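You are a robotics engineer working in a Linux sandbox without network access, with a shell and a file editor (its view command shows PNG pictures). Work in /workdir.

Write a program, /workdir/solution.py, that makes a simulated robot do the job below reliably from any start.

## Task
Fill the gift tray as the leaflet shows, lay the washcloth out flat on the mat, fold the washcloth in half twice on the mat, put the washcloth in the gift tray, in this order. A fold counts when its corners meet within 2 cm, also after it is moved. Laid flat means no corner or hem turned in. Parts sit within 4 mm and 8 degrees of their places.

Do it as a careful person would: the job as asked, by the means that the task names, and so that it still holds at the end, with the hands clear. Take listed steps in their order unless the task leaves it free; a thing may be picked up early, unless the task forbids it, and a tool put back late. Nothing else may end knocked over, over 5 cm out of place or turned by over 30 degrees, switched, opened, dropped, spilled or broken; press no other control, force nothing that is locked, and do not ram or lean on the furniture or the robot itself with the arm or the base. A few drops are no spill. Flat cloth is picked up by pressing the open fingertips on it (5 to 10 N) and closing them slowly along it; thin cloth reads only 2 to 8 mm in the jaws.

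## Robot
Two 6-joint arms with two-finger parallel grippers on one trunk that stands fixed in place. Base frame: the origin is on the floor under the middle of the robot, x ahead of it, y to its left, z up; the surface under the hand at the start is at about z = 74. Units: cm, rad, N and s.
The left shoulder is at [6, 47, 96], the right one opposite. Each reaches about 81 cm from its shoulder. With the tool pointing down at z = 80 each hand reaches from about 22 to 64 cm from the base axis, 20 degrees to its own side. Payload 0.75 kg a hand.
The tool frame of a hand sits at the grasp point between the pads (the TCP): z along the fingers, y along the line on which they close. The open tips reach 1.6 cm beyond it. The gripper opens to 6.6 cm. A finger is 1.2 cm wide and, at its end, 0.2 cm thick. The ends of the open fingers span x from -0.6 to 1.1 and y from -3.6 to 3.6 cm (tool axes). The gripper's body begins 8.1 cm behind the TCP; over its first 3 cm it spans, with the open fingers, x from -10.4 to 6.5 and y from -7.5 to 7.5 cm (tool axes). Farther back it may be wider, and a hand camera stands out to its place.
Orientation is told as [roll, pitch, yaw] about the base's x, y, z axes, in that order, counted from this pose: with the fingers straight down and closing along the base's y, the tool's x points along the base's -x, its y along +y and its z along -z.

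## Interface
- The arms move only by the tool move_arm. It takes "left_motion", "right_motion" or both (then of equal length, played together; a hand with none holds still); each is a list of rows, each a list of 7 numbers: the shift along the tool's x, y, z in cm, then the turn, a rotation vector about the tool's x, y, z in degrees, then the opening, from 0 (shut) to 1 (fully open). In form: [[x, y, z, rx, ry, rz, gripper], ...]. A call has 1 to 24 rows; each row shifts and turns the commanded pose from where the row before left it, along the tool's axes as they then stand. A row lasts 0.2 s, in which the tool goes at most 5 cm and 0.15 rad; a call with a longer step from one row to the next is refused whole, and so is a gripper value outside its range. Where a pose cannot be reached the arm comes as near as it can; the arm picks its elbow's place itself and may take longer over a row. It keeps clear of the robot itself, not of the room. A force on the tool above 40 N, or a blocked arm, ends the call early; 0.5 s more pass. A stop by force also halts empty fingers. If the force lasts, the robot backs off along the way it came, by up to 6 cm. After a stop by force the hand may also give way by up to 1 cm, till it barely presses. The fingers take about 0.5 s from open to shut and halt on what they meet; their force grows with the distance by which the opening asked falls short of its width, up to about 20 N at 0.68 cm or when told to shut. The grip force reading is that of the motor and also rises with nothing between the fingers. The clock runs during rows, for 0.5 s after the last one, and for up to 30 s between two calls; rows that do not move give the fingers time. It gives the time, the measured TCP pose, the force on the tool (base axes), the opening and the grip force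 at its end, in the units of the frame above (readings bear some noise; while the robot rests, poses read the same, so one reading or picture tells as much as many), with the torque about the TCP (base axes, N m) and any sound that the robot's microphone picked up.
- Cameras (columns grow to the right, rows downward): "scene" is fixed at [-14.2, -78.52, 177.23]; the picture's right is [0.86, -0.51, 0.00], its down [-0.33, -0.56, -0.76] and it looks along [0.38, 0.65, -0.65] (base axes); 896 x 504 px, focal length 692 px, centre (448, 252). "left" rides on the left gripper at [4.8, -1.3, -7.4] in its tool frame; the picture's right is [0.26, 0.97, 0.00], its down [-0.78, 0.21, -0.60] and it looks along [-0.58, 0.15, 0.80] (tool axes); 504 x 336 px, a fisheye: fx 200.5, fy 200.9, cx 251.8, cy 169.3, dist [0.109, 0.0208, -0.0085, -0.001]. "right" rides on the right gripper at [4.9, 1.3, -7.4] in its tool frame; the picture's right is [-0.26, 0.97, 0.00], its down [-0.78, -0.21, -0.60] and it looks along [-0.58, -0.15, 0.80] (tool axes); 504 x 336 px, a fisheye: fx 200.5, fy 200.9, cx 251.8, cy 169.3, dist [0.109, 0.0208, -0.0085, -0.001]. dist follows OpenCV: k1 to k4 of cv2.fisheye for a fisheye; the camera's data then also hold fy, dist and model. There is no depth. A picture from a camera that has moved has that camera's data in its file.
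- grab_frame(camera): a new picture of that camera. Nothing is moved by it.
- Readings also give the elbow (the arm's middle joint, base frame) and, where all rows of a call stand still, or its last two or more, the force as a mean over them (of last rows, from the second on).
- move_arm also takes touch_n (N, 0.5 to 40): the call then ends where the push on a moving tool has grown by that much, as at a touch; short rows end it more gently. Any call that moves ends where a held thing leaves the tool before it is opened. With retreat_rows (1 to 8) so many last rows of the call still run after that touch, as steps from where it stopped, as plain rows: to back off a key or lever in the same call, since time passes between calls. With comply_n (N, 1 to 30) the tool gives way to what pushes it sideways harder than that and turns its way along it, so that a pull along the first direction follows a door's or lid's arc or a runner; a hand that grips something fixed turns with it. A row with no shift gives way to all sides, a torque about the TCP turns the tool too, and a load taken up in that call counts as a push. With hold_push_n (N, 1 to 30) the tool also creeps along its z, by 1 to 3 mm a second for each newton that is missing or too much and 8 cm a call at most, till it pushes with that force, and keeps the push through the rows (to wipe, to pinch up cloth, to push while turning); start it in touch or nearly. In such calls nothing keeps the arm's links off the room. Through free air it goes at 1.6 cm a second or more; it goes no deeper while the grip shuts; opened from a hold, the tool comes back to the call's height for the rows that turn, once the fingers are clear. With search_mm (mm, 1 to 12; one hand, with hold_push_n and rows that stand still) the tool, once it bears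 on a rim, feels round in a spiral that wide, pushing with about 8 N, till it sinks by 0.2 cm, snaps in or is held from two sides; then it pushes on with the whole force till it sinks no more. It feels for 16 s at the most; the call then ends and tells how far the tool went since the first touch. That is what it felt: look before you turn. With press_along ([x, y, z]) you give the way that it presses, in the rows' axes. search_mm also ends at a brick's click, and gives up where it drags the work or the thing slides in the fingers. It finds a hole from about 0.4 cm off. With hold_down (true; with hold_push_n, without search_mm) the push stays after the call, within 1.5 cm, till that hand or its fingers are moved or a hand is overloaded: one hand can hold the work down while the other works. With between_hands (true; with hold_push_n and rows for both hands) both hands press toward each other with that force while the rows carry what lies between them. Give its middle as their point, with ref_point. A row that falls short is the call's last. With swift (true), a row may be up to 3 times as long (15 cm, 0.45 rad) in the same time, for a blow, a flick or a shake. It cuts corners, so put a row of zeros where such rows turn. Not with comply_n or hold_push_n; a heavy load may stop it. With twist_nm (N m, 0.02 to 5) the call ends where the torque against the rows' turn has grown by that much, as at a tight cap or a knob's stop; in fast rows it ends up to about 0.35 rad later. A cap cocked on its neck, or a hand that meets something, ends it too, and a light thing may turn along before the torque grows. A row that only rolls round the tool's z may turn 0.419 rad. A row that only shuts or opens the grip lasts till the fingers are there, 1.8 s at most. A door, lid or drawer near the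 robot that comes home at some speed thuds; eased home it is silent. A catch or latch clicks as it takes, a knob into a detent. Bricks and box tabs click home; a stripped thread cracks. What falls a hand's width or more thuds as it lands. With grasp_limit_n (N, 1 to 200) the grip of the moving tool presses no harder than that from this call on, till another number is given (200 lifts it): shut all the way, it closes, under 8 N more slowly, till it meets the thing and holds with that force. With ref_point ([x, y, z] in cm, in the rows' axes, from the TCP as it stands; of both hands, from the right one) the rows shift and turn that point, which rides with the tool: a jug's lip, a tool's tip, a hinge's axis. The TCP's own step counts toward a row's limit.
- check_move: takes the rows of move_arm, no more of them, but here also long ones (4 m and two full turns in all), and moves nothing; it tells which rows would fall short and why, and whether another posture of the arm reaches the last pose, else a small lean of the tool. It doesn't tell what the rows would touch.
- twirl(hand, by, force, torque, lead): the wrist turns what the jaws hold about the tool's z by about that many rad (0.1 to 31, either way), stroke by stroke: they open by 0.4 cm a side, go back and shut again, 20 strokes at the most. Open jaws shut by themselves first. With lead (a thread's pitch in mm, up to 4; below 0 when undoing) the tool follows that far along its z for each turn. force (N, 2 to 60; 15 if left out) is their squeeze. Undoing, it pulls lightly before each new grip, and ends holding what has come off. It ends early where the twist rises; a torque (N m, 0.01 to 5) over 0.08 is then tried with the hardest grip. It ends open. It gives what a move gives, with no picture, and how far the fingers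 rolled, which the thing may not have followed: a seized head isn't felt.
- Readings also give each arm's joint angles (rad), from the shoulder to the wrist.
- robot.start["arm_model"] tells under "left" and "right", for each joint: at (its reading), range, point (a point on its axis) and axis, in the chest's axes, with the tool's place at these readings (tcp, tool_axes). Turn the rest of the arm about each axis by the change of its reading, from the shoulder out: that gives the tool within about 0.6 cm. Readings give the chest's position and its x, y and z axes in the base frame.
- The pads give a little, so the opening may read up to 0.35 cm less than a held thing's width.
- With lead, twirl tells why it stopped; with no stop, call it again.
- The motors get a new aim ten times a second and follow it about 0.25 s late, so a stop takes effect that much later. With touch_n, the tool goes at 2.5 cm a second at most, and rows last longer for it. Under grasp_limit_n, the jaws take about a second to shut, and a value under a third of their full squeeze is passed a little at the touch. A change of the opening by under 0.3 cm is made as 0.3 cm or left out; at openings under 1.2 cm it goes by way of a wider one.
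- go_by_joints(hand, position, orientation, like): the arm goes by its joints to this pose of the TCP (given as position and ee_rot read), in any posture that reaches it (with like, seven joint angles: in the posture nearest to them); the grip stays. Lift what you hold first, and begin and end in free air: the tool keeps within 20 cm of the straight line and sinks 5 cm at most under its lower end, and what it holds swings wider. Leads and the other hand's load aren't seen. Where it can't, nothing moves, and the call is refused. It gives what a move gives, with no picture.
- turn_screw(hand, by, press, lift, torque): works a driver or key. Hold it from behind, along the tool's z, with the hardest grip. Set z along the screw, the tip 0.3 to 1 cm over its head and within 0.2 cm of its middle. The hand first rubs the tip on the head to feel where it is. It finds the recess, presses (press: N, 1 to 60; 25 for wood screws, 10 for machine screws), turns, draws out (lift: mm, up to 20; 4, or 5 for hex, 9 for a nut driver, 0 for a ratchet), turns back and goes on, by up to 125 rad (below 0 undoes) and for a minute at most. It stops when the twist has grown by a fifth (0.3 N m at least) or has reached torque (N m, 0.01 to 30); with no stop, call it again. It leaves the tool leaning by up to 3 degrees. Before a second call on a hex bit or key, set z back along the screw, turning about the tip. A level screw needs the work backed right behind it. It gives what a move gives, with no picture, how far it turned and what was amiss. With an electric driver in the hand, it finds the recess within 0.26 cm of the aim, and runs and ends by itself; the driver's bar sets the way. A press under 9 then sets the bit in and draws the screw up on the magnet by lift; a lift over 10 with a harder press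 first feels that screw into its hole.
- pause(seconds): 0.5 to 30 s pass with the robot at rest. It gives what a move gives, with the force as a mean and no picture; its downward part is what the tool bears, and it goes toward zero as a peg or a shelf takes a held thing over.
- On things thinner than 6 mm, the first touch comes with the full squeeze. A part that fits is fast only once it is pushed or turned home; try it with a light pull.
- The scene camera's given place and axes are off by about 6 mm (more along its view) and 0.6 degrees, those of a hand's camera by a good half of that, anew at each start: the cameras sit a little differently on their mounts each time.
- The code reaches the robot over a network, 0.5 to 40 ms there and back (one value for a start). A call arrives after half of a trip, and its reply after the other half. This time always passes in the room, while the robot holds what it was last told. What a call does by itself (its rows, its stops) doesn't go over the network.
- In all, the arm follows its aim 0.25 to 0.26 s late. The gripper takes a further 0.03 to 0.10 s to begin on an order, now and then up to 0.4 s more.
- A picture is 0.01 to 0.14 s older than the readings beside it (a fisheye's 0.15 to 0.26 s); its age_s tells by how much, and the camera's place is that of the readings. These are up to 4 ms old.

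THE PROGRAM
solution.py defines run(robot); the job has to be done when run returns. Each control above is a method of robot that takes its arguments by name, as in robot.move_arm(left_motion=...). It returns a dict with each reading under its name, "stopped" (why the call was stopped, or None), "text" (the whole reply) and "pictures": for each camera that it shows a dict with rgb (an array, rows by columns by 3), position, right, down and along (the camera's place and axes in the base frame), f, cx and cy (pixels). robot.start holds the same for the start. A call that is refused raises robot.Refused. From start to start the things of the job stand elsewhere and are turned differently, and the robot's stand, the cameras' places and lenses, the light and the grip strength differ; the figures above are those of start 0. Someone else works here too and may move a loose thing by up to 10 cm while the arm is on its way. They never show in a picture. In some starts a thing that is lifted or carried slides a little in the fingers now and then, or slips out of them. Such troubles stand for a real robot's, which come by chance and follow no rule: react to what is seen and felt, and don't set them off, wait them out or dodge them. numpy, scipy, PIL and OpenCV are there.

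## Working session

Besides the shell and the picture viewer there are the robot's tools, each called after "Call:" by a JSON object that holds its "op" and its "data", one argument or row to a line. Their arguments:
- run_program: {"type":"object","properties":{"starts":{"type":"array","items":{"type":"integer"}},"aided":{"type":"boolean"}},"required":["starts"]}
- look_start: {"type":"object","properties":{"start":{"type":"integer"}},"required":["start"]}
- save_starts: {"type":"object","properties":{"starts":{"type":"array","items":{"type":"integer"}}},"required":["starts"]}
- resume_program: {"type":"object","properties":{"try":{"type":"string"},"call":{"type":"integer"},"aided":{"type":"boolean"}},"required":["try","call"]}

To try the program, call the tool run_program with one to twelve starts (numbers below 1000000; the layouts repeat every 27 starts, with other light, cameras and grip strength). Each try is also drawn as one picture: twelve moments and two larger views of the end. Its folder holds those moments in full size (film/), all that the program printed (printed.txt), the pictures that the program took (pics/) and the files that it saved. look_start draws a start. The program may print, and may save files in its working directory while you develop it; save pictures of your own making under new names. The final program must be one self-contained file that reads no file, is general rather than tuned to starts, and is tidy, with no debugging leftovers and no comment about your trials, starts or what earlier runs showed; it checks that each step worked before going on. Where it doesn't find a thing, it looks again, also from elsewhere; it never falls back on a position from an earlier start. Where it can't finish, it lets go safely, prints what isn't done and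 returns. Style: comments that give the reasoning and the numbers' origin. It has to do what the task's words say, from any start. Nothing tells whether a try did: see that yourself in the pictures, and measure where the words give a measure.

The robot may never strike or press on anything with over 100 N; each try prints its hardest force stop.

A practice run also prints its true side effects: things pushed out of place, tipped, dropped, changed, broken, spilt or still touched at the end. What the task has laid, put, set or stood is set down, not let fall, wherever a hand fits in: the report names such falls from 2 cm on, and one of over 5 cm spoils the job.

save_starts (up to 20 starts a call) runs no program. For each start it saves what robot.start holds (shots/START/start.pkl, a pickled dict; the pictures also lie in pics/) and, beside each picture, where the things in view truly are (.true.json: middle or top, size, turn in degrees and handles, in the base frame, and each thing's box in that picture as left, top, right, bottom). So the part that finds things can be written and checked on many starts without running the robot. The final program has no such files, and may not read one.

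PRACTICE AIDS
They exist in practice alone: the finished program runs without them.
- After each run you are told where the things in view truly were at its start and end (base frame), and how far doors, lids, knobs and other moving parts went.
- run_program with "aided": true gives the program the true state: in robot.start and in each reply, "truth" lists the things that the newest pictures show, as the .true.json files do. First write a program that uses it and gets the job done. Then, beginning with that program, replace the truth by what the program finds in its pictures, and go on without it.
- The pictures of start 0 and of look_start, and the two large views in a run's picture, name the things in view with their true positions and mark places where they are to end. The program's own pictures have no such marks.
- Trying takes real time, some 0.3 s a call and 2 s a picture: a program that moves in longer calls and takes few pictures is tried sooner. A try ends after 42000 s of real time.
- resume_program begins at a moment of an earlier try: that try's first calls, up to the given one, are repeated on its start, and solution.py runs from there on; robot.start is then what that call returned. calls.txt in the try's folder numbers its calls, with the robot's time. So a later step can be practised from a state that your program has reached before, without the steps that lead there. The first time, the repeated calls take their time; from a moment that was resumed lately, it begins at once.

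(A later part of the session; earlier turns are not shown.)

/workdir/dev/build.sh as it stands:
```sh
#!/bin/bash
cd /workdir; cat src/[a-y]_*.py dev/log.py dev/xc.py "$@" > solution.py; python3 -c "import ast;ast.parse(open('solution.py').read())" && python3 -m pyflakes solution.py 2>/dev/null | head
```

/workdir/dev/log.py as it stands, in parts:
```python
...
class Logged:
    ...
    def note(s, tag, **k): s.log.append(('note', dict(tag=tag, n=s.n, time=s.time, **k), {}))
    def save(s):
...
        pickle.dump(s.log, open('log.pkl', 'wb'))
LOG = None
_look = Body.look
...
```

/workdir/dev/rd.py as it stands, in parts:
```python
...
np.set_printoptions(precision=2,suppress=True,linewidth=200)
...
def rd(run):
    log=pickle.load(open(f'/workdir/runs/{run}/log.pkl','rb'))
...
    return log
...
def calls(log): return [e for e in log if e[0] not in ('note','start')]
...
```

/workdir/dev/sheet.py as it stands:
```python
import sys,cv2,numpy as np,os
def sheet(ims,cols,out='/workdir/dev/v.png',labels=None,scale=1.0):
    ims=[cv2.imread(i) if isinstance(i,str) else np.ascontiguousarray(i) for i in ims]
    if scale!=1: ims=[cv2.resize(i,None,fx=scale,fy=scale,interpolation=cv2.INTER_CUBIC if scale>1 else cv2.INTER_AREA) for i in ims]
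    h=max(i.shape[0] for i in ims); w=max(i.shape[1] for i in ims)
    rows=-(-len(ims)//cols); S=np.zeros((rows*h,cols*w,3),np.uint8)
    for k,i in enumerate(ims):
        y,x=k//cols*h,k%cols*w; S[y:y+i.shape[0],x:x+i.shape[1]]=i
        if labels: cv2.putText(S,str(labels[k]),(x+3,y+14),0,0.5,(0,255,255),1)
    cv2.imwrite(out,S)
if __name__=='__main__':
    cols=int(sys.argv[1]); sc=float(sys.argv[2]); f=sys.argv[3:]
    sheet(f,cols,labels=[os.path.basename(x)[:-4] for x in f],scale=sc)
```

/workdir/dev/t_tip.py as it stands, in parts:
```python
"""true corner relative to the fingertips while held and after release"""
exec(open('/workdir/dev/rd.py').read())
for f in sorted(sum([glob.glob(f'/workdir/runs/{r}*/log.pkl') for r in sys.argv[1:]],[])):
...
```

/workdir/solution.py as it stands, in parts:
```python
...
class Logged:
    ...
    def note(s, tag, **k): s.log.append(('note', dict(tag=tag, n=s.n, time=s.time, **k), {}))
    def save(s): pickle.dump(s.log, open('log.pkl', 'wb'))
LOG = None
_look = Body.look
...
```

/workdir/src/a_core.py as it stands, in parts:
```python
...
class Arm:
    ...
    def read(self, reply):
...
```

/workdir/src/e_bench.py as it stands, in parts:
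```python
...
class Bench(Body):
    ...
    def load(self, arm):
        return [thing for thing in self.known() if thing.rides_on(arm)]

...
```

```bash
cd /workdir && python3 - <<'E'
s=open('dev/log.py').read()
if 'pics_' not in s:
    s=s.replace("""    def save(s): pickle.dump(s.log, open('log.pkl', 'wb'))
""","""    def save(s):
        pics = [p for _, _, r in s.log[1:] for p in (r.get('pictures') or {}).values()]
        for k in range(0, len(pics), 70):
            pickle.dump([cv2.imencode('.png', np.ascontiguousarray(p['rgb']))[1] for p in pics[k:k + 70]], open(f'pics_{k // 70}.pkl', 'wb'))
        for k, p in enumerate(pics): p['rgb'] = k
        pickle.dump(s.log, open('log.pkl', 'wb'))
""")
    open('dev/log.py','w').write(s)
s=open('dev/rd.py').read()
if 'class Pic' not in s:
    s=s.replace("def rd(run): return pickle.load(open(f'/workdir/runs/{run}/log.pkl','rb'))","""import functools
@functools.lru_cache(2)
def _chunk(run,k): return pickle.load(open(f'/workdir/runs/{run}/pics_{k}.pkl','rb'))
class Pic(dict):
    def __getitem__(s,key):
        v=dict.__getitem__(s,key)
        return cv2.imdecode(_chunk(s.run,v//70)[v%70],cv2.IMREAD_UNCHANGED) if key=='rgb' else v
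def rd(run):
    log=pickle.load(open(f'/workdir/runs/{run}/log.pkl','rb'))
    for n,k,r in log[1:]:
        for c,p in list((r.get('pictures') or {}).items()):
            if isinstance(p['rgb'],int): r['pictures'][c]=Pic(p); r['pictures'][c].run=run
    return log
def runs(*prefixes): return sorted(f.split('/')[-2] for r in prefixes for f in glob.glob(f'/workdir/runs/{r}*/log.pkl'))""")
    open('dev/rd.py','w').write(s)
E
sed -n 1,60p src/b_view.py | sed -n 20,60p; cat src/f_tray.py
```

```text
def entry(origin, directions, solid):
    """How far rays go till they enter a convex solid (inf where they miss it)."""
    rate = directions @ solid[:, :3].T
    t = (solid[:, 3] - solid[:, :3] @ origin) / np.where(np.abs(rate) < 1e-9, 1e-9, rate)
    near, far = np.where(rate < 0, t, 0).max(-1), np.where(rate >= 0, t, np.inf).min(-1)
    return np.where(near < far, near, np.inf)


def sample(image, pixels):
    """Bilinear values at an array of (column, row); zero outside the image."""
    flat = np.float32(pixels).reshape(-1, 2)
    padded = np.pad(flat, ((0, -len(flat) % 1024 + 1024), (0, 0))).reshape(-1, 1024, 2)
    values = cv2.remap(np.float32(image), padded, None, cv2.INTER_LINEAR)
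    return values.reshape(-1, *image.shape[2:])[:len(flat)].reshape(pixels.shape[:-1] + image.shape[2:])


def disc(radius):
    return cv2.getStructuringElement(cv2.MORPH_ELLIPSE, (2 * radius + 1,) * 2)


class View:
    """One picture of a hand's fisheye camera and where it was taken from."""

    def __init__(self, picture, camera, arm):
        self.rgb = np.float32(picture["rgb"])
        self.focal = np.array([picture["f"], picture["fy"]])
        self.centre = np.array([picture["cx"], picture["cy"]])
        self.bend = np.r_[picture["dist"][::-1], 1.0]
        self.camera, self.arm, self.q, self.tool = camera, arm, arm.q.copy(), arm.tool
        rows, columns = self.rgb.shape[:2]
        self.pixels = np.stack(np.meshgrid(np.arange(columns), np.arange(rows)), -1)
        # Usable pixels: inside the lens circle, above the gripper's rail (which
        # crosses the lowest 45 rows) and clear of the fingers.
        coarse = self.pixels[::2, ::2]
        mount = arm.mount()
        directions = self.own_rays(coarse) @ mount[:3, :3].T
        fingers = np.any([np.isfinite(entry(mount[:3, 3], directions, solid))
                          for solid in finger_solids(arm.width, 0.08)], axis=0)
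        self.fingers = cv2.resize(np.uint8(fingers), (columns, rows), interpolation=cv2.INTER_NEAREST) > 0
        self.lens = (norm(self.pixels - self.centre) < 245) & (self.pixels[..., 1] < rows - 45)


# ---------------------------------------------------------------------------
# Filling the tray
# ---------------------------------------------------------------------------

GIFTS = (SOAP, CANDLE, BOTTLE, BALM)
CLOTH_PLACE = np.array([0.0, -3.3, TRAY_FLOOR])   # the middle of the tray's free part


class Packer(Bench):
    """Steps 1 to 5 of the leaflet."""

    def take_stock(self, views):
        """Finds all the rigid things, and the room that the cloth takes."""
        views = self.survey() + views
        low, high = self.area()
        tray, rest, card = (self.things[shape] for shape in (TRAY, REST, CARD))
        for shape in (TRAY, INSERT) + GIFTS:
            if not self.spot(self.things[shape], views, (low, high)):
                # From afar a bright picture may wash a gift out against the tray's floor.
                self.find(self.things[shape], apply(tray.pose, [(0, -5, 0), (0, 5, 0)]) if shape in GIFTS else ())
        # The tray looks the same from both ends, but the gifts leave the insert's bay free.
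        if np.mean([apply(inv(tray.pose), self.things[shape].middle)[1] for shape in GIFTS]) > 0:
            places = {shape: self.things[shape].pose for shape in GIFTS}
            tray.settle(tray.pose @ upright(0, 0, 0, 180), None)
            for shape, place in places.items():
                self.things[shape].settle(place, self.things[shape].carrier)
        for shape in GIFTS:
            self.face(self.things[shape], yaw_of(tray.pose))
        # The rest is of the tray's wood, so it is sought beside the tray.
        if not self.spot(rest, views, ((low[0], tray.points[:, 1].max() + 2), high)):
            self.find(rest)
        # The card stands 0.8 cm above the rest's foot, with its print (its -y) to the front.
        self.face(rest, -90)
        card.settle(rest.pose @ pose((0, 0, 0.8)), rest)
        self.cloth_points = cloth_hull(views, (low, high))

    @staticmethod
    def face(thing, yaw):
        """Of the turns of a standing thing that look alike, takes the nearest to a yaw."""
        if thing.pose[2, 2] > 0.9:
            change = yaw - yaw_of(thing.pose)
            turn = change - (wrap(change, thing.shape.period) if thing.shape.period else 0)
            thing.settle(thing.pose @ upright(0, 0, 0, turn), thing.carrier)

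    def tray_shift(self):
        """The least shift that takes the tray off the mat, leaves a hand room between the mat
        and the gifts, and brings all that is to be done in the tray within easy reach, but
        takes it no nearer to the leaflet behind the mat."""
        tray, arm = self.things[TRAY].pose, self.right
        outline = apply(tray, TRAY.edges(None)[::3, :3])
        work = apply(tray, [(-8.3, 10.2, 0), (8.3, 10.2, 0), (-5, -8, 0), (5, -8, 0)])

        def depth_behind_mat(points):
            return points[np.abs(points[:, 1] - self.mat[1, 3]) < 36, 0].max(initial=0)

        def off_mat(points):
            return np.abs(apply(inv(self.mat), points)[:, :2]).max(1).min() - MAT_HALF

        def cost(shift):
            reach = norm((work + shift - arm.shoulder)[:, :2])
            faults = [2.5 - off_mat(outline + shift), 9 - off_mat(work[:2] + shift),
                      28 - reach.min(), reach.max() - 55, 27 - (work + shift)[:, 0].min(),
                      depth_behind_mat(outline + shift) - max(56, depth_behind_mat(outline)),
                      *np.minimum(self.area()[0], outline.min(0)[:2]) - (outline + shift).min(0)[:2]]
            return norm(shift) + 10 * np.maximum(faults, 0).sum()

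        return min(level_grid((-14, -28), (12, 8), 1.0, 0.0).reshape(-1, 3), key=cost)

    def clear_mat(self):
        """Draws the tray aside by its wall, if it is in the way or out of reach."""
        tray, arm = self.things[TRAY], self.right
        shift = self.tray_shift()
        say("tray shift", shift)
        if norm(shift) < 1.5:
            return
        shift = shift + unit(shift)   # the arm trails, and the tray may turn a little
        points, way = self.obstacles(tray), tray.pose[:3, :3].T @ unit(shift)
        choices = []
        for *point, dx, dy, _ in polyline(rectangle(0, 0, 20.6, 27.0, TRAY_RIM - 1.2), 0.5):
            beside_stop = abs(point[1] - 6.9) < 2
            if beside_stop or min(10.3 - abs(point[0]), 13.5 - abs(point[1]), key=lambda gap: gap < 0.1) < 2:
                continue
            for flip in (90, 270):
                grip = Grip(np.array(point), bearing((dx, dy)) + flip, 0.6, 2.6)
                M = tray.pose @ grip.tool
                # Drawn along a line through its middle, the tray does not turn.
                cost = abs(np.cross(point, way)[2]) + 3 * (point @ way < 0) + abs(wrap(yaw_of(M) - 180)) / 200
                choices.append((cost, len(choices), grip, M))
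        for _, _, grip, M in sorted(choices):
            if arm.can(M, backed(M, 4), shifted(M, shift)) and not self.clashes(M, hand_solids(grip.opening, 0.3), points):
                break
        else:
            raise Trouble("the tray cannot be drawn off the mat")
        self.drag(arm, tray, grip, shift)
        if norm(self.tray_shift()) > 2.5:
            raise Lost("the tray is not yet clear of the mat")

    def drag(self, arm, thing, grip, shift, limit=200):
        """Draws a thing, with what it stands in, over the table."""
        target = self.close_on(arm, thing, grip, limit)
        self.move(arm, shifted(target, shift), speed=6, free=False)
        base = thing.carrier or thing
        base.settle(shifted(base.pose, (arm.tool - target)[:3, 3] * (1, 1, 0)), None)
        self.let_go(arm, thing, thing.carrier)
        self.find(base)

    def shoving(self, thing, place, way, gap):
        """The pose in which both fingertips are about to push a block across its length:
        in the insert's widest pocket, or else behind it. They lean so that the hand stays on
        the side away from the robot's plate."""
        wall = (*POCKETS[SOAP], 0) if thing.shape is INSERT else (0, 0, 0)
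        wall = apply(place, wall) + way * (1.15 if thing.shape is INSERT else -thing.shape.size[1] / 2)
        outward = way * np.sign(way[0])
        point = wall - way * (0.65 + gap) + UP * (thing.shape.size[2] - 0.9)
        return self.left.hand(point, bearing(outward), 20, bearing(-outward), TIPS)

    def shove(self, thing, goal):
        arm = self.left
        way = thing.pose[:3, 1] * np.sign(thing.pose[:3, 1] @ (goal - thing.pose)[:3, 3])
        self.travel(arm, raised(self.shoving(thing, thing.pose, way, 0.5), 4), 3.6)
        if not self.refit(thing, self.look(arm)):
            raise Lost(f"the {thing.name} is no longer where it was")
        way = thing.pose[:3, 1] * np.sign(thing.pose[:3, 1] @ way)
        start, end = self.shoving(thing, thing.pose, way, 0.5), shifted(thing.pose, (goal - thing.pose)[:3, 3] @ way * way)
        self.move(arm, raised(start, 1.6), speed=8)
        self.creep(arm, raised(start, 1.4), TIPS, 0.15, 2)
        # Fingers that land on the block's top draw it along by friction.
        self.move(arm, start, speed=2, free=False, touch_n=9)
        self.move(arm, raised(self.shoving(thing, end, way, -0.4), min(0.5, arm.tool[2, 3] - start[2, 3])), speed=5, free=False)
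        self.move(arm, shifted(arm.tool, -0.4 * way), shifted(arm.tool, 5 * UP - 0.4 * way), speed=10)
        thing.settle(end, None)
        self.find(thing)

    def free_at(self, thing, place, margin):
        """Whether a thing would stand there wholly on the table, with so much room round it."""
        points = np.vstack([self.obstacles(thing, *self.riders(thing)), self.cloth_points])
        own = apply(place, thing.shape.points[::7])
        return own[:, 0].min() > self.area()[0][0] and cdist(own[:, :2], points[:, :2]).min() > margin

    def meeting_place(self, arm, thing, stance, next_grip):
        """A free place between the arms where one of them can set a thing down in a
        stance, so that both this grip and the next are easy; None if there is none."""
        def stretch(spot):
            return max(norm(spot - side.shoulder[:2]) for side in self.arms) + 8 / (spot[0] - 26)

        found = []
        for x, y in sorted(itertools.product(range(30, 47, 4), range(-16, 9, 4)), key=stretch):
            for turn in (0, 30, -30, 60, -60, 90, -90, 120, -120, 150, -150, 180):
                place = upright(x, y, self.floor((x, y, 0)), yaw_of(thing.pose) + turn) @ stance
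                first = self.free_at(thing, place, 3.5) and self.best_grip(arm, thing, thing.pose, place)
                second = first and next_grip(place)
                if second:
                    found.append((first.cost + second.cost + abs(turn) / 300, len(found), place))
                    if found[-1][0] < 0.8:
                        return place
            if len(found) > 5:
                break
        return min(found)[2] if found else None

    def carry(self, arm, thing, goal):
        if thing.carrier is not arm:
            self.take(arm, thing, goal)
        self.set_down(arm, thing, goal)

    def within_reach(self, thing, place, outward):
        """Moves a place away from the robot till the left hand could grip a thing
        there from above, and a little more, since a pushed thing falls short."""
        grip = Grip(UP * GRIPS[thing.shape][0][0], 90, 0, 0).tool
        for step in np.arange(0, 12, 0.5):
            M = shifted(place, outward * (step - 0.8))
            if any(self.left.can(M @ upright(0, 0, 0, turn) @ grip) for turn in (0, 180)):
                break
        return shifted(place, outward * step)

    def off_plate(self, thing):
        """Gets the insert or the rest out from beside the plate, where no hand can close on it."""
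        arm, outward = self.left, thing.pose[:3, 1] * np.sign(thing.pose[0, 1])
        place = self.within_reach(thing, shifted(thing.pose, outward * 1.5), outward)
        if thing.shape is REST:
            # There is no room for the fingers behind it, but its card can be held. The grip is
            # gentle and low, or the rest would tip, and by the faces as soon as they are in reach.
            card, shift = self.things[CARD], (place - thing.pose)[:3, 3]
            options = [Grip(UP * 2.7, closing + flip, width, opening, tilt) for _, closing, width, opening in GRIPS[CARD]
                       for tilt in (0, 15, -15, 25, -25) for flip in (0, 180)]
            for grip in options:
                M = card.pose @ grip.tool
                if arm.can(shifted(M, -0.7 * outward), backed(M, 7), shifted(M, shift)):
                    return self.drag(arm, card, grip, shift, 8)
            raise Trouble("the card rest cannot be reached")
        grip = self.best_grip(arm, thing, place)
        in_the_way = self.clashes(self.shoving(thing, place, outward, 0), hand_solids(3.6, 1.5), self.obstacles(thing))
        if in_the_way or not (self.free_at(thing, place, 1.5) and grip and grip.cost < 2.5):
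            self.persist(self.things[REST], lambda: self.bring(CARD))
        if not self.best_grip(arm, thing, thing.pose):
            self.shove(thing, place)

    def stand_up(self, thing):
        """Stands a fallen gift up. The hand has to lean by 45 degrees before and after,
        so a gift that lies among other things is first laid down in the open."""
        def erect(place):
            middle = apply(place, thing.shape.middle)
            turn = rot(unit(np.cross(place[:3, 2], UP)) * np.arccos(place[2, 2]))
            return pose((*middle[:2], self.floor(middle)), turn @ place[:3, :3])

        def next_grip(place):
            return self.best_grip(self.right, thing, place, erect(place))

        if thing.carrier is not None or not next_grip(thing.pose):
            stance = max(thing.shape.stances, key=lambda M: abs(M[2, :3] @ thing.pose[2, :3]))
            if stance[2, :3] @ thing.pose[2, :3] < 0:   # it lies on the opposite side
                stance = stance @ upright(0, 0, 0, 180)
            arms = [arm for arm in (self.right, self.left) if self.best_grip(arm, thing, thing.pose)]
            place = self.meeting_place(arms[0], thing, stance, next_grip) if arms else None
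            if place is None:
                raise Lost(f"the fallen {thing.name} cannot be gripped")
            self.carry(arms[0], thing, place)
            self.find(thing)
        self.carry(self.right, thing, erect(thing.pose))
        self.find(thing)

    def bring(self, shape):
        """Passes a part on till the right hand can take it straight to its seat.
        The card cannot stand alone, so it comes in its rest."""
        thing, goal = self.things[shape], self.things[TRAY].pose @ BAY
        goal = goal if shape is INSERT else goal @ SEATS[shape]
        load = thing.carrier if thing.carrier is self.things[REST] else thing
        if shape in GIFTS and lean_of(thing.pose) > 60 and thing.carrier not in self.arms:
            self.stand_up(thing)

        def last_grip(place):
            return self.best_grip(self.right, thing, place @ inv(load.pose) @ thing.pose, goal)

        grip = thing.carrier is self.right or last_grip(load.pose)
        if grip is True or grip and grip.cost < 3.5:
            return
        if load.shape is REST and self.rest_home is None:
            self.rest_home = load.pose
        for _ in range(3 if load.shape in (INSERT, REST) and load.carrier is None else 0):
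            if load.pose[0, 3] < 33 and not any(self.best_grip(arm, load, load.pose) for arm in self.arms):
                self.off_plate(load)
        for arm in [load.carrier] if load.carrier in self.arms else self.arms:
            place = self.best_grip(arm, load, load.pose) and self.meeting_place(arm, load, np.eye(4), last_grip)
            if place is not None:
                return self.carry(arm, load, place)
        raise Lost(f"the {thing.name} cannot be brought within reach")

    def seated(self, shape, views):
        """Whether pictures show a part level, down in its seat and within 3 mm of its middle.
        The insert may have drawn the tray along; there is no other place within 1.2 cm
        where it could lie on the tray's floor."""
        thing, host = self.things[shape], self.things[TRAY if shape is INSERT else INSERT]
        seat = host.pose @ SEATS[shape]
        M, share, _ = max((fit_shape(shape, seat, views, self.known(thing), reach, (0.5, 0.5, 0.3, 0.03, 0.03, 0.1))
                           for reach in (5.0, 12.0)), key=lambda fit: fit[1])
        miss = to_six(inv(seat) @ M)
        say("seated", shape.name, miss * [1, 1, 1, 57, 57, 57], round(share, 2))
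        return (share > LEAST_SHARE.get(shape, 0.4) and norm(miss[:2]) < (1.2 if shape is INSERT else 0.3)
                and abs(miss[2]) < 0.45 and norm(miss[3:]) < np.radians(6))

    def pack(self, shape):
        """Takes a part with the right hand and puts it into its seat."""
        arm, thing, tray = self.right, self.things[shape], self.things[TRAY]
        host = tray if shape is INSERT else self.things[INSERT]
        for gift in (self.things[gift] for gift in GIFTS if shape is INSERT):
            # A gift that was knocked over may lie in the insert's bay.
            if lean_of(gift.pose) > 60 and gift.carrier is tray and apply(inv(tray.pose), gift.points)[:, 1].max() > 6.5:
                self.persist(gift, lambda: self.stand_up(gift))
        self.bring(shape)
        if thing.carrier is not arm:
            if shape is INSERT:
                self.find(tray)   # once it is held, the insert hides most of the tray
            self.origin = thing.pose
            self.take(arm, thing, host.pose @ SEATS[shape])
        depth, tries = (TRAY_RIM - TRAY_FLOOR, 1) if shape is INSERT else (POCKET_DEPTH, 8 if shape is CARD else 4)
        if not self.fit_in(arm, thing, host, SEATS[shape], depth, tries):
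            if shape is not CARD:   # the card cannot stand by itself
                self.set_down(arm, thing, self.origin)
            raise Lost(f"the {thing.name} would not go into the {host.name}")
        # From above, a leaning part looks much like an upright one, so it is seen from the side too.
        views = [self.look(arm)]
        for side in (-8, 8):
            aside = arm.leaning(shifted(arm.tool, side * host.pose[:3, 1] + 2 * UP))
            if len(views) < 2 and arm.can(aside):
                self.travel(arm, aside)
                views.append(self.look(arm))
        for again in (False, True):
            if again:
                views = self.views_of(arm, thing.middle, 22)
            if host is not tray and views:
                self.refit(host, views[0])
            thing.seated = bool(views) and self.seated(shape, views)
            if thing.seated:
                self.refit(self.things[INSERT], views[0])
                return
        raise Lost(f"the {thing.name} is not in its seat")

    def return_rest(self):
        """Puts the rest back where it stood; the last bit toward the plate it is pushed."""
        rest, home = self.things[REST], self.rest_home
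        if home is not None and norm((rest.pose - home)[:2, 3]) > 6.5:
            outward = home[:3, 1] * np.sign(home[0, 1])
            self.carry(self.left, rest, self.within_reach(rest, home, outward))
        if home is not None and norm((rest.pose - home)[:2, 3]) > 2.5:
            self.shove(rest, home)

    def fill_tray(self):
        things = self.things
        self.rest_home = self.origin = None
        self.persist(things[TRAY], self.clear_mat)
        for shape in (INSERT, CARD) + GIFTS:
            self.persist(things[shape], lambda: self.pack(shape))
        self.persist(things[REST], self.return_rest)
```

```bash
cd /workdir; ls; wc -l src/*.py; cat dev/build.sh; cat dev/log.py; cat dev/rd.py
```

```text
dev
pics
runs
shots
solution.py
src
src_024
start0
   441 src/a_core.py
   338 src/b_view.py
    97 src/c_shapes.py
   202 src/d_things.py
   525 src/e_bench.py
   314 src/f_tray.py
   110 src/g_outline.py
   108 src/h_layers.py
   341 src/h_spread.py
   269 src/i_fold.py
   131 src/j_job.py
  2876 total
#!/bin/bash
cd /workdir; cat src/[a-y]_*.py dev/log.py dev/xc.py "$@" > solution.py; python3 -c "import ast;ast.parse(open('solution.py').read())" && python3 -m pyflakes solution.py 2>/dev/null | head


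# ---- development only: logging wrapper ----
import pickle, traceback, time
np.set_printoptions(precision=2, suppress=True, linewidth=200)
class Logged:
    def __init__(s, robot):
        s.r = robot; s.start = robot.start; s.Refused = robot.Refused; s.log = [('start', {}, robot.start)]
        s.truth = {a['name'] + ('_goal' if 'top' in a and a['name'] == 'gift tray' else ''): a for a in robot.start.get('truth') or []}
        s.time = 0; s.n = 0
    def __getattr__(s, name):
        f = getattr(s.r, name)
        def g(**k):
            r = f(**k); s.n += 1; s.log.append((name, k, r)); s.time = r.get('time', s.time)
            for a in r.get('truth') or []:
                s.truth[a['name'] + ('_goal' if 'top' in a and a['name'] == 'gift tray' else '')] = a
            if r.get('stopped'): s.note('say', text='STOP ' + str(r['stopped']))
            if 'out of reach' in r['text']: s.note('say', text='SHORT ' + str([l for l in r['text'].split(chr(10)) if 'out of reach' in l]))
            return r
        return g
    def note(s, tag, **k): s.log.append(('note', dict(tag=tag, n=s.n, time=s.time, **k), {}))
    def save(s):
        pics = [p for _, _, r in s.log[1:] for p in (r.get('pictures') or {}).values()]
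        for k in range(0, len(pics), 70):
            pickle.dump([cv2.imencode('.png', np.ascontiguousarray(p['rgb']))[1] for p in pics[k:k + 70]], open(f'pics_{k // 70}.pkl', 'wb'))
        for k, p in enumerate(pics): p['rgb'] = k
        pickle.dump(s.log, open('log.pkl', 'wb'))
LOG = None
_look = Body.look
def _logged_look(self, arm):
    v = _look(self, arm)
    LOG.note('view', arm=arm.name, q=v.q, errors=arm.errors.copy(), mounts=list(arm.mounts), width=arm.width, camera=v.camera, tool=v.tool, colour=self.table_colour[arm.name])
    return v
Body.look = _logged_look
def say(*a): LOG.note('say', text=' '.join(map(str, a)))
def logged(main):
    def run(robot):
        global LOG
        LOG = Logged(robot); t0 = time.time()
        try: main(LOG)
        except Exception as e: LOG.note('say', text=traceback.format_exc()); print('EXC', repr(e))
        finally:
            LOG.save(); print('sim', LOG.time, 'real', round(time.time() - t0), 'cpu', round(time.process_time()))
    return run
def TP(name):
    a = LOG.truth[name]; return upright(*a['centre'], a.get('yaw', 0))
import sys,pickle,glob; sys.path.insert(0,'/workdir/dev')
import os,time
SRC=sorted(glob.glob('/workdir/src/[a-y]_*.py'))
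exec(''.join(open(f).read() for f in SRC))
from sheet import sheet
np.set_printoptions(precision=2,suppress=True,linewidth=200)
import functools
@functools.lru_cache(2)
def _chunk(run,k): return pickle.load(open(f'/workdir/runs/{run}/pics_{k}.pkl','rb'))
class Pic(dict):
    def __getitem__(s,key):
        v=dict.__getitem__(s,key)
        return cv2.imdecode(_chunk(s.run,v//70)[v%70],cv2.IMREAD_UNCHANGED) if key=='rgb' else v
def rd(run):
    log=pickle.load(open(f'/workdir/runs/{run}/log.pkl','rb'))
    for n,k,r in log[1:]:
        for c,p in list((r.get('pictures') or {}).items()):
            if isinstance(p['rgb'],int): r['pictures'][c]=Pic(p); r['pictures'][c].run=run
    return log
def runs(*prefixes): return sorted(f.split('/')[-2] for r in prefixes for f in glob.glob(f'/workdir/runs/{r}*/log.pkl'))
def calls(log): return [e for e in log if e[0] not in ('note','start')]
def tdict(tr): return {a['name']+('_goal' if 'top' in a and a['name']=='gift tray' else ''):a for a in tr or []}
def views(log, final=True, only=None):
    """Views of a log; calibration pictures get the final calibration"""
    st=log[0][2]; arms={h:Arm(h,st) for h in ('left','right')}; out=[]; tr=tdict(st.get('truth'))
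    cal=[k for n,k,r in log if n=='note' and k['tag']=='cal']
    for n,k,r in log:
        if r.get('truth'): tr={**tr,**tdict(r['truth'])}
        if n=='grab_frame': pic=r['pictures'][k['camera']]
        if n=='note' and k['tag']=='view' and (only is None or k['n'] in only):
            a=arms[k['arm']]; a.q=k['q']; a.errors=k['errors']; a.mounts=k['mounts']; a.width=k['width']
            if final and cal and k['n']<=cal[0]['n']: a.errors=cal[0]['errors'][a.name]; a.mounts=cal[0]['mounts'][a.name]
            v=View(pic,a.tool@a.mount(),a); v.balance(k['colour']); v.truth=tr; v.n=k['n']; v.width=a.width; out.append(v)
    return out
def bgr(v): return np.uint8(v.rgb[:,:,::-1]).copy()
def TPv(v,name): a=v.truth[name]; return upright(*a['centre'],a.get('yaw',0))
def rectify(v,F,xr,yr,res,z=0):
    X,Y=np.meshgrid(np.arange(xr[0],xr[1],res),np.arange(yr[1],yr[0],-res))
    uv=v.project(apply(F,np.stack([X,Y,np.full_like(X,z)],-1))).astype(np.float32)
    return cv2.remap(bgr(v),uv[...,0],uv[...,1],cv2.INTER_CUBIC)
def says(run, grep=''):
    for n,k,r in rd(run):
        if n=='note' and k['tag']=='say' and grep in k['text']: print(f"[{k['n']} t{k['time']:.0f}]",k['text'])
def shots(log):
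    """(call number, camera, picture, scene tag)"""
    out=[]; n=0
    for i,(nm,k,r) in enumerate(log):
        if nm in('note','start'): continue
        n+=1
        if nm=='grab_frame':
            nx=log[i+1][1] if i+1<len(log) else {}
            out.append((n,k['camera'],r['pictures'][k['camera']],nx.get('name','')))
    return out
def crop(p,P,half=130):
    C=inv(camera_pose(p)); c=apply(C,P); u=np.array([p['cx'],p['cy']])+p['f']*c[:2]/c[2]; h=int(half*140/c[2])
    im=cv2.getRectSubPix(np.ascontiguousarray(p['rgb'][:,:,::-1]),(3*h,2*h),tuple(map(float,u))); return cv2.resize(im,(504,336),interpolation=cv2.INTER_CUBIC)
def film(run,lo=0,hi=9999,cams=('scene','left','right'),cols=5,scale=0.75,P=(40,0,85),half=130,out='/workdir/dev/v.png',show=True):
    S=[s for s in shots(rd(run)) if lo<=s[0]<=hi and s[1] in cams]
    ims=[crop(p,P,half) if c=='scene' else p['rgb'][:,:,::-1] for n,c,p,t in S]; lab=[f'{run[-2:]} {n} {c[0]} {t}' for n,c,p,t in S]
    if show: sheet(ims,cols,labels=lab,scale=scale,out=out)
    return ims,lab
TN={'tray':'gift tray','insert':'wooden insert','candle':'lavender candle','bottle':'bath salts bottle','lip balm':'lip balm','soap':'honey soap','card':'gift card','card rest':'card rest'}
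SHAPES=[TRAY,INSERT,CANDLE,BOTTLE,BALM,SOAP,CARD,REST]
def calG(log):
    cal=[k for n,k,r in log if n=='note' and k['tag']=='cal'][0]
    for n,k,r in log:
        t=tdict(r.get('truth'))
        if 'mat' in t: return cal['mat']@inv(upright(*t['mat']['top'],0))
def truepose(tr,sh,G):
    a=tr[TN[sh.name]]; return G@upright(*a['centre'],a['yaw'])@pose((0,0,-a['size'][2]/2))
```

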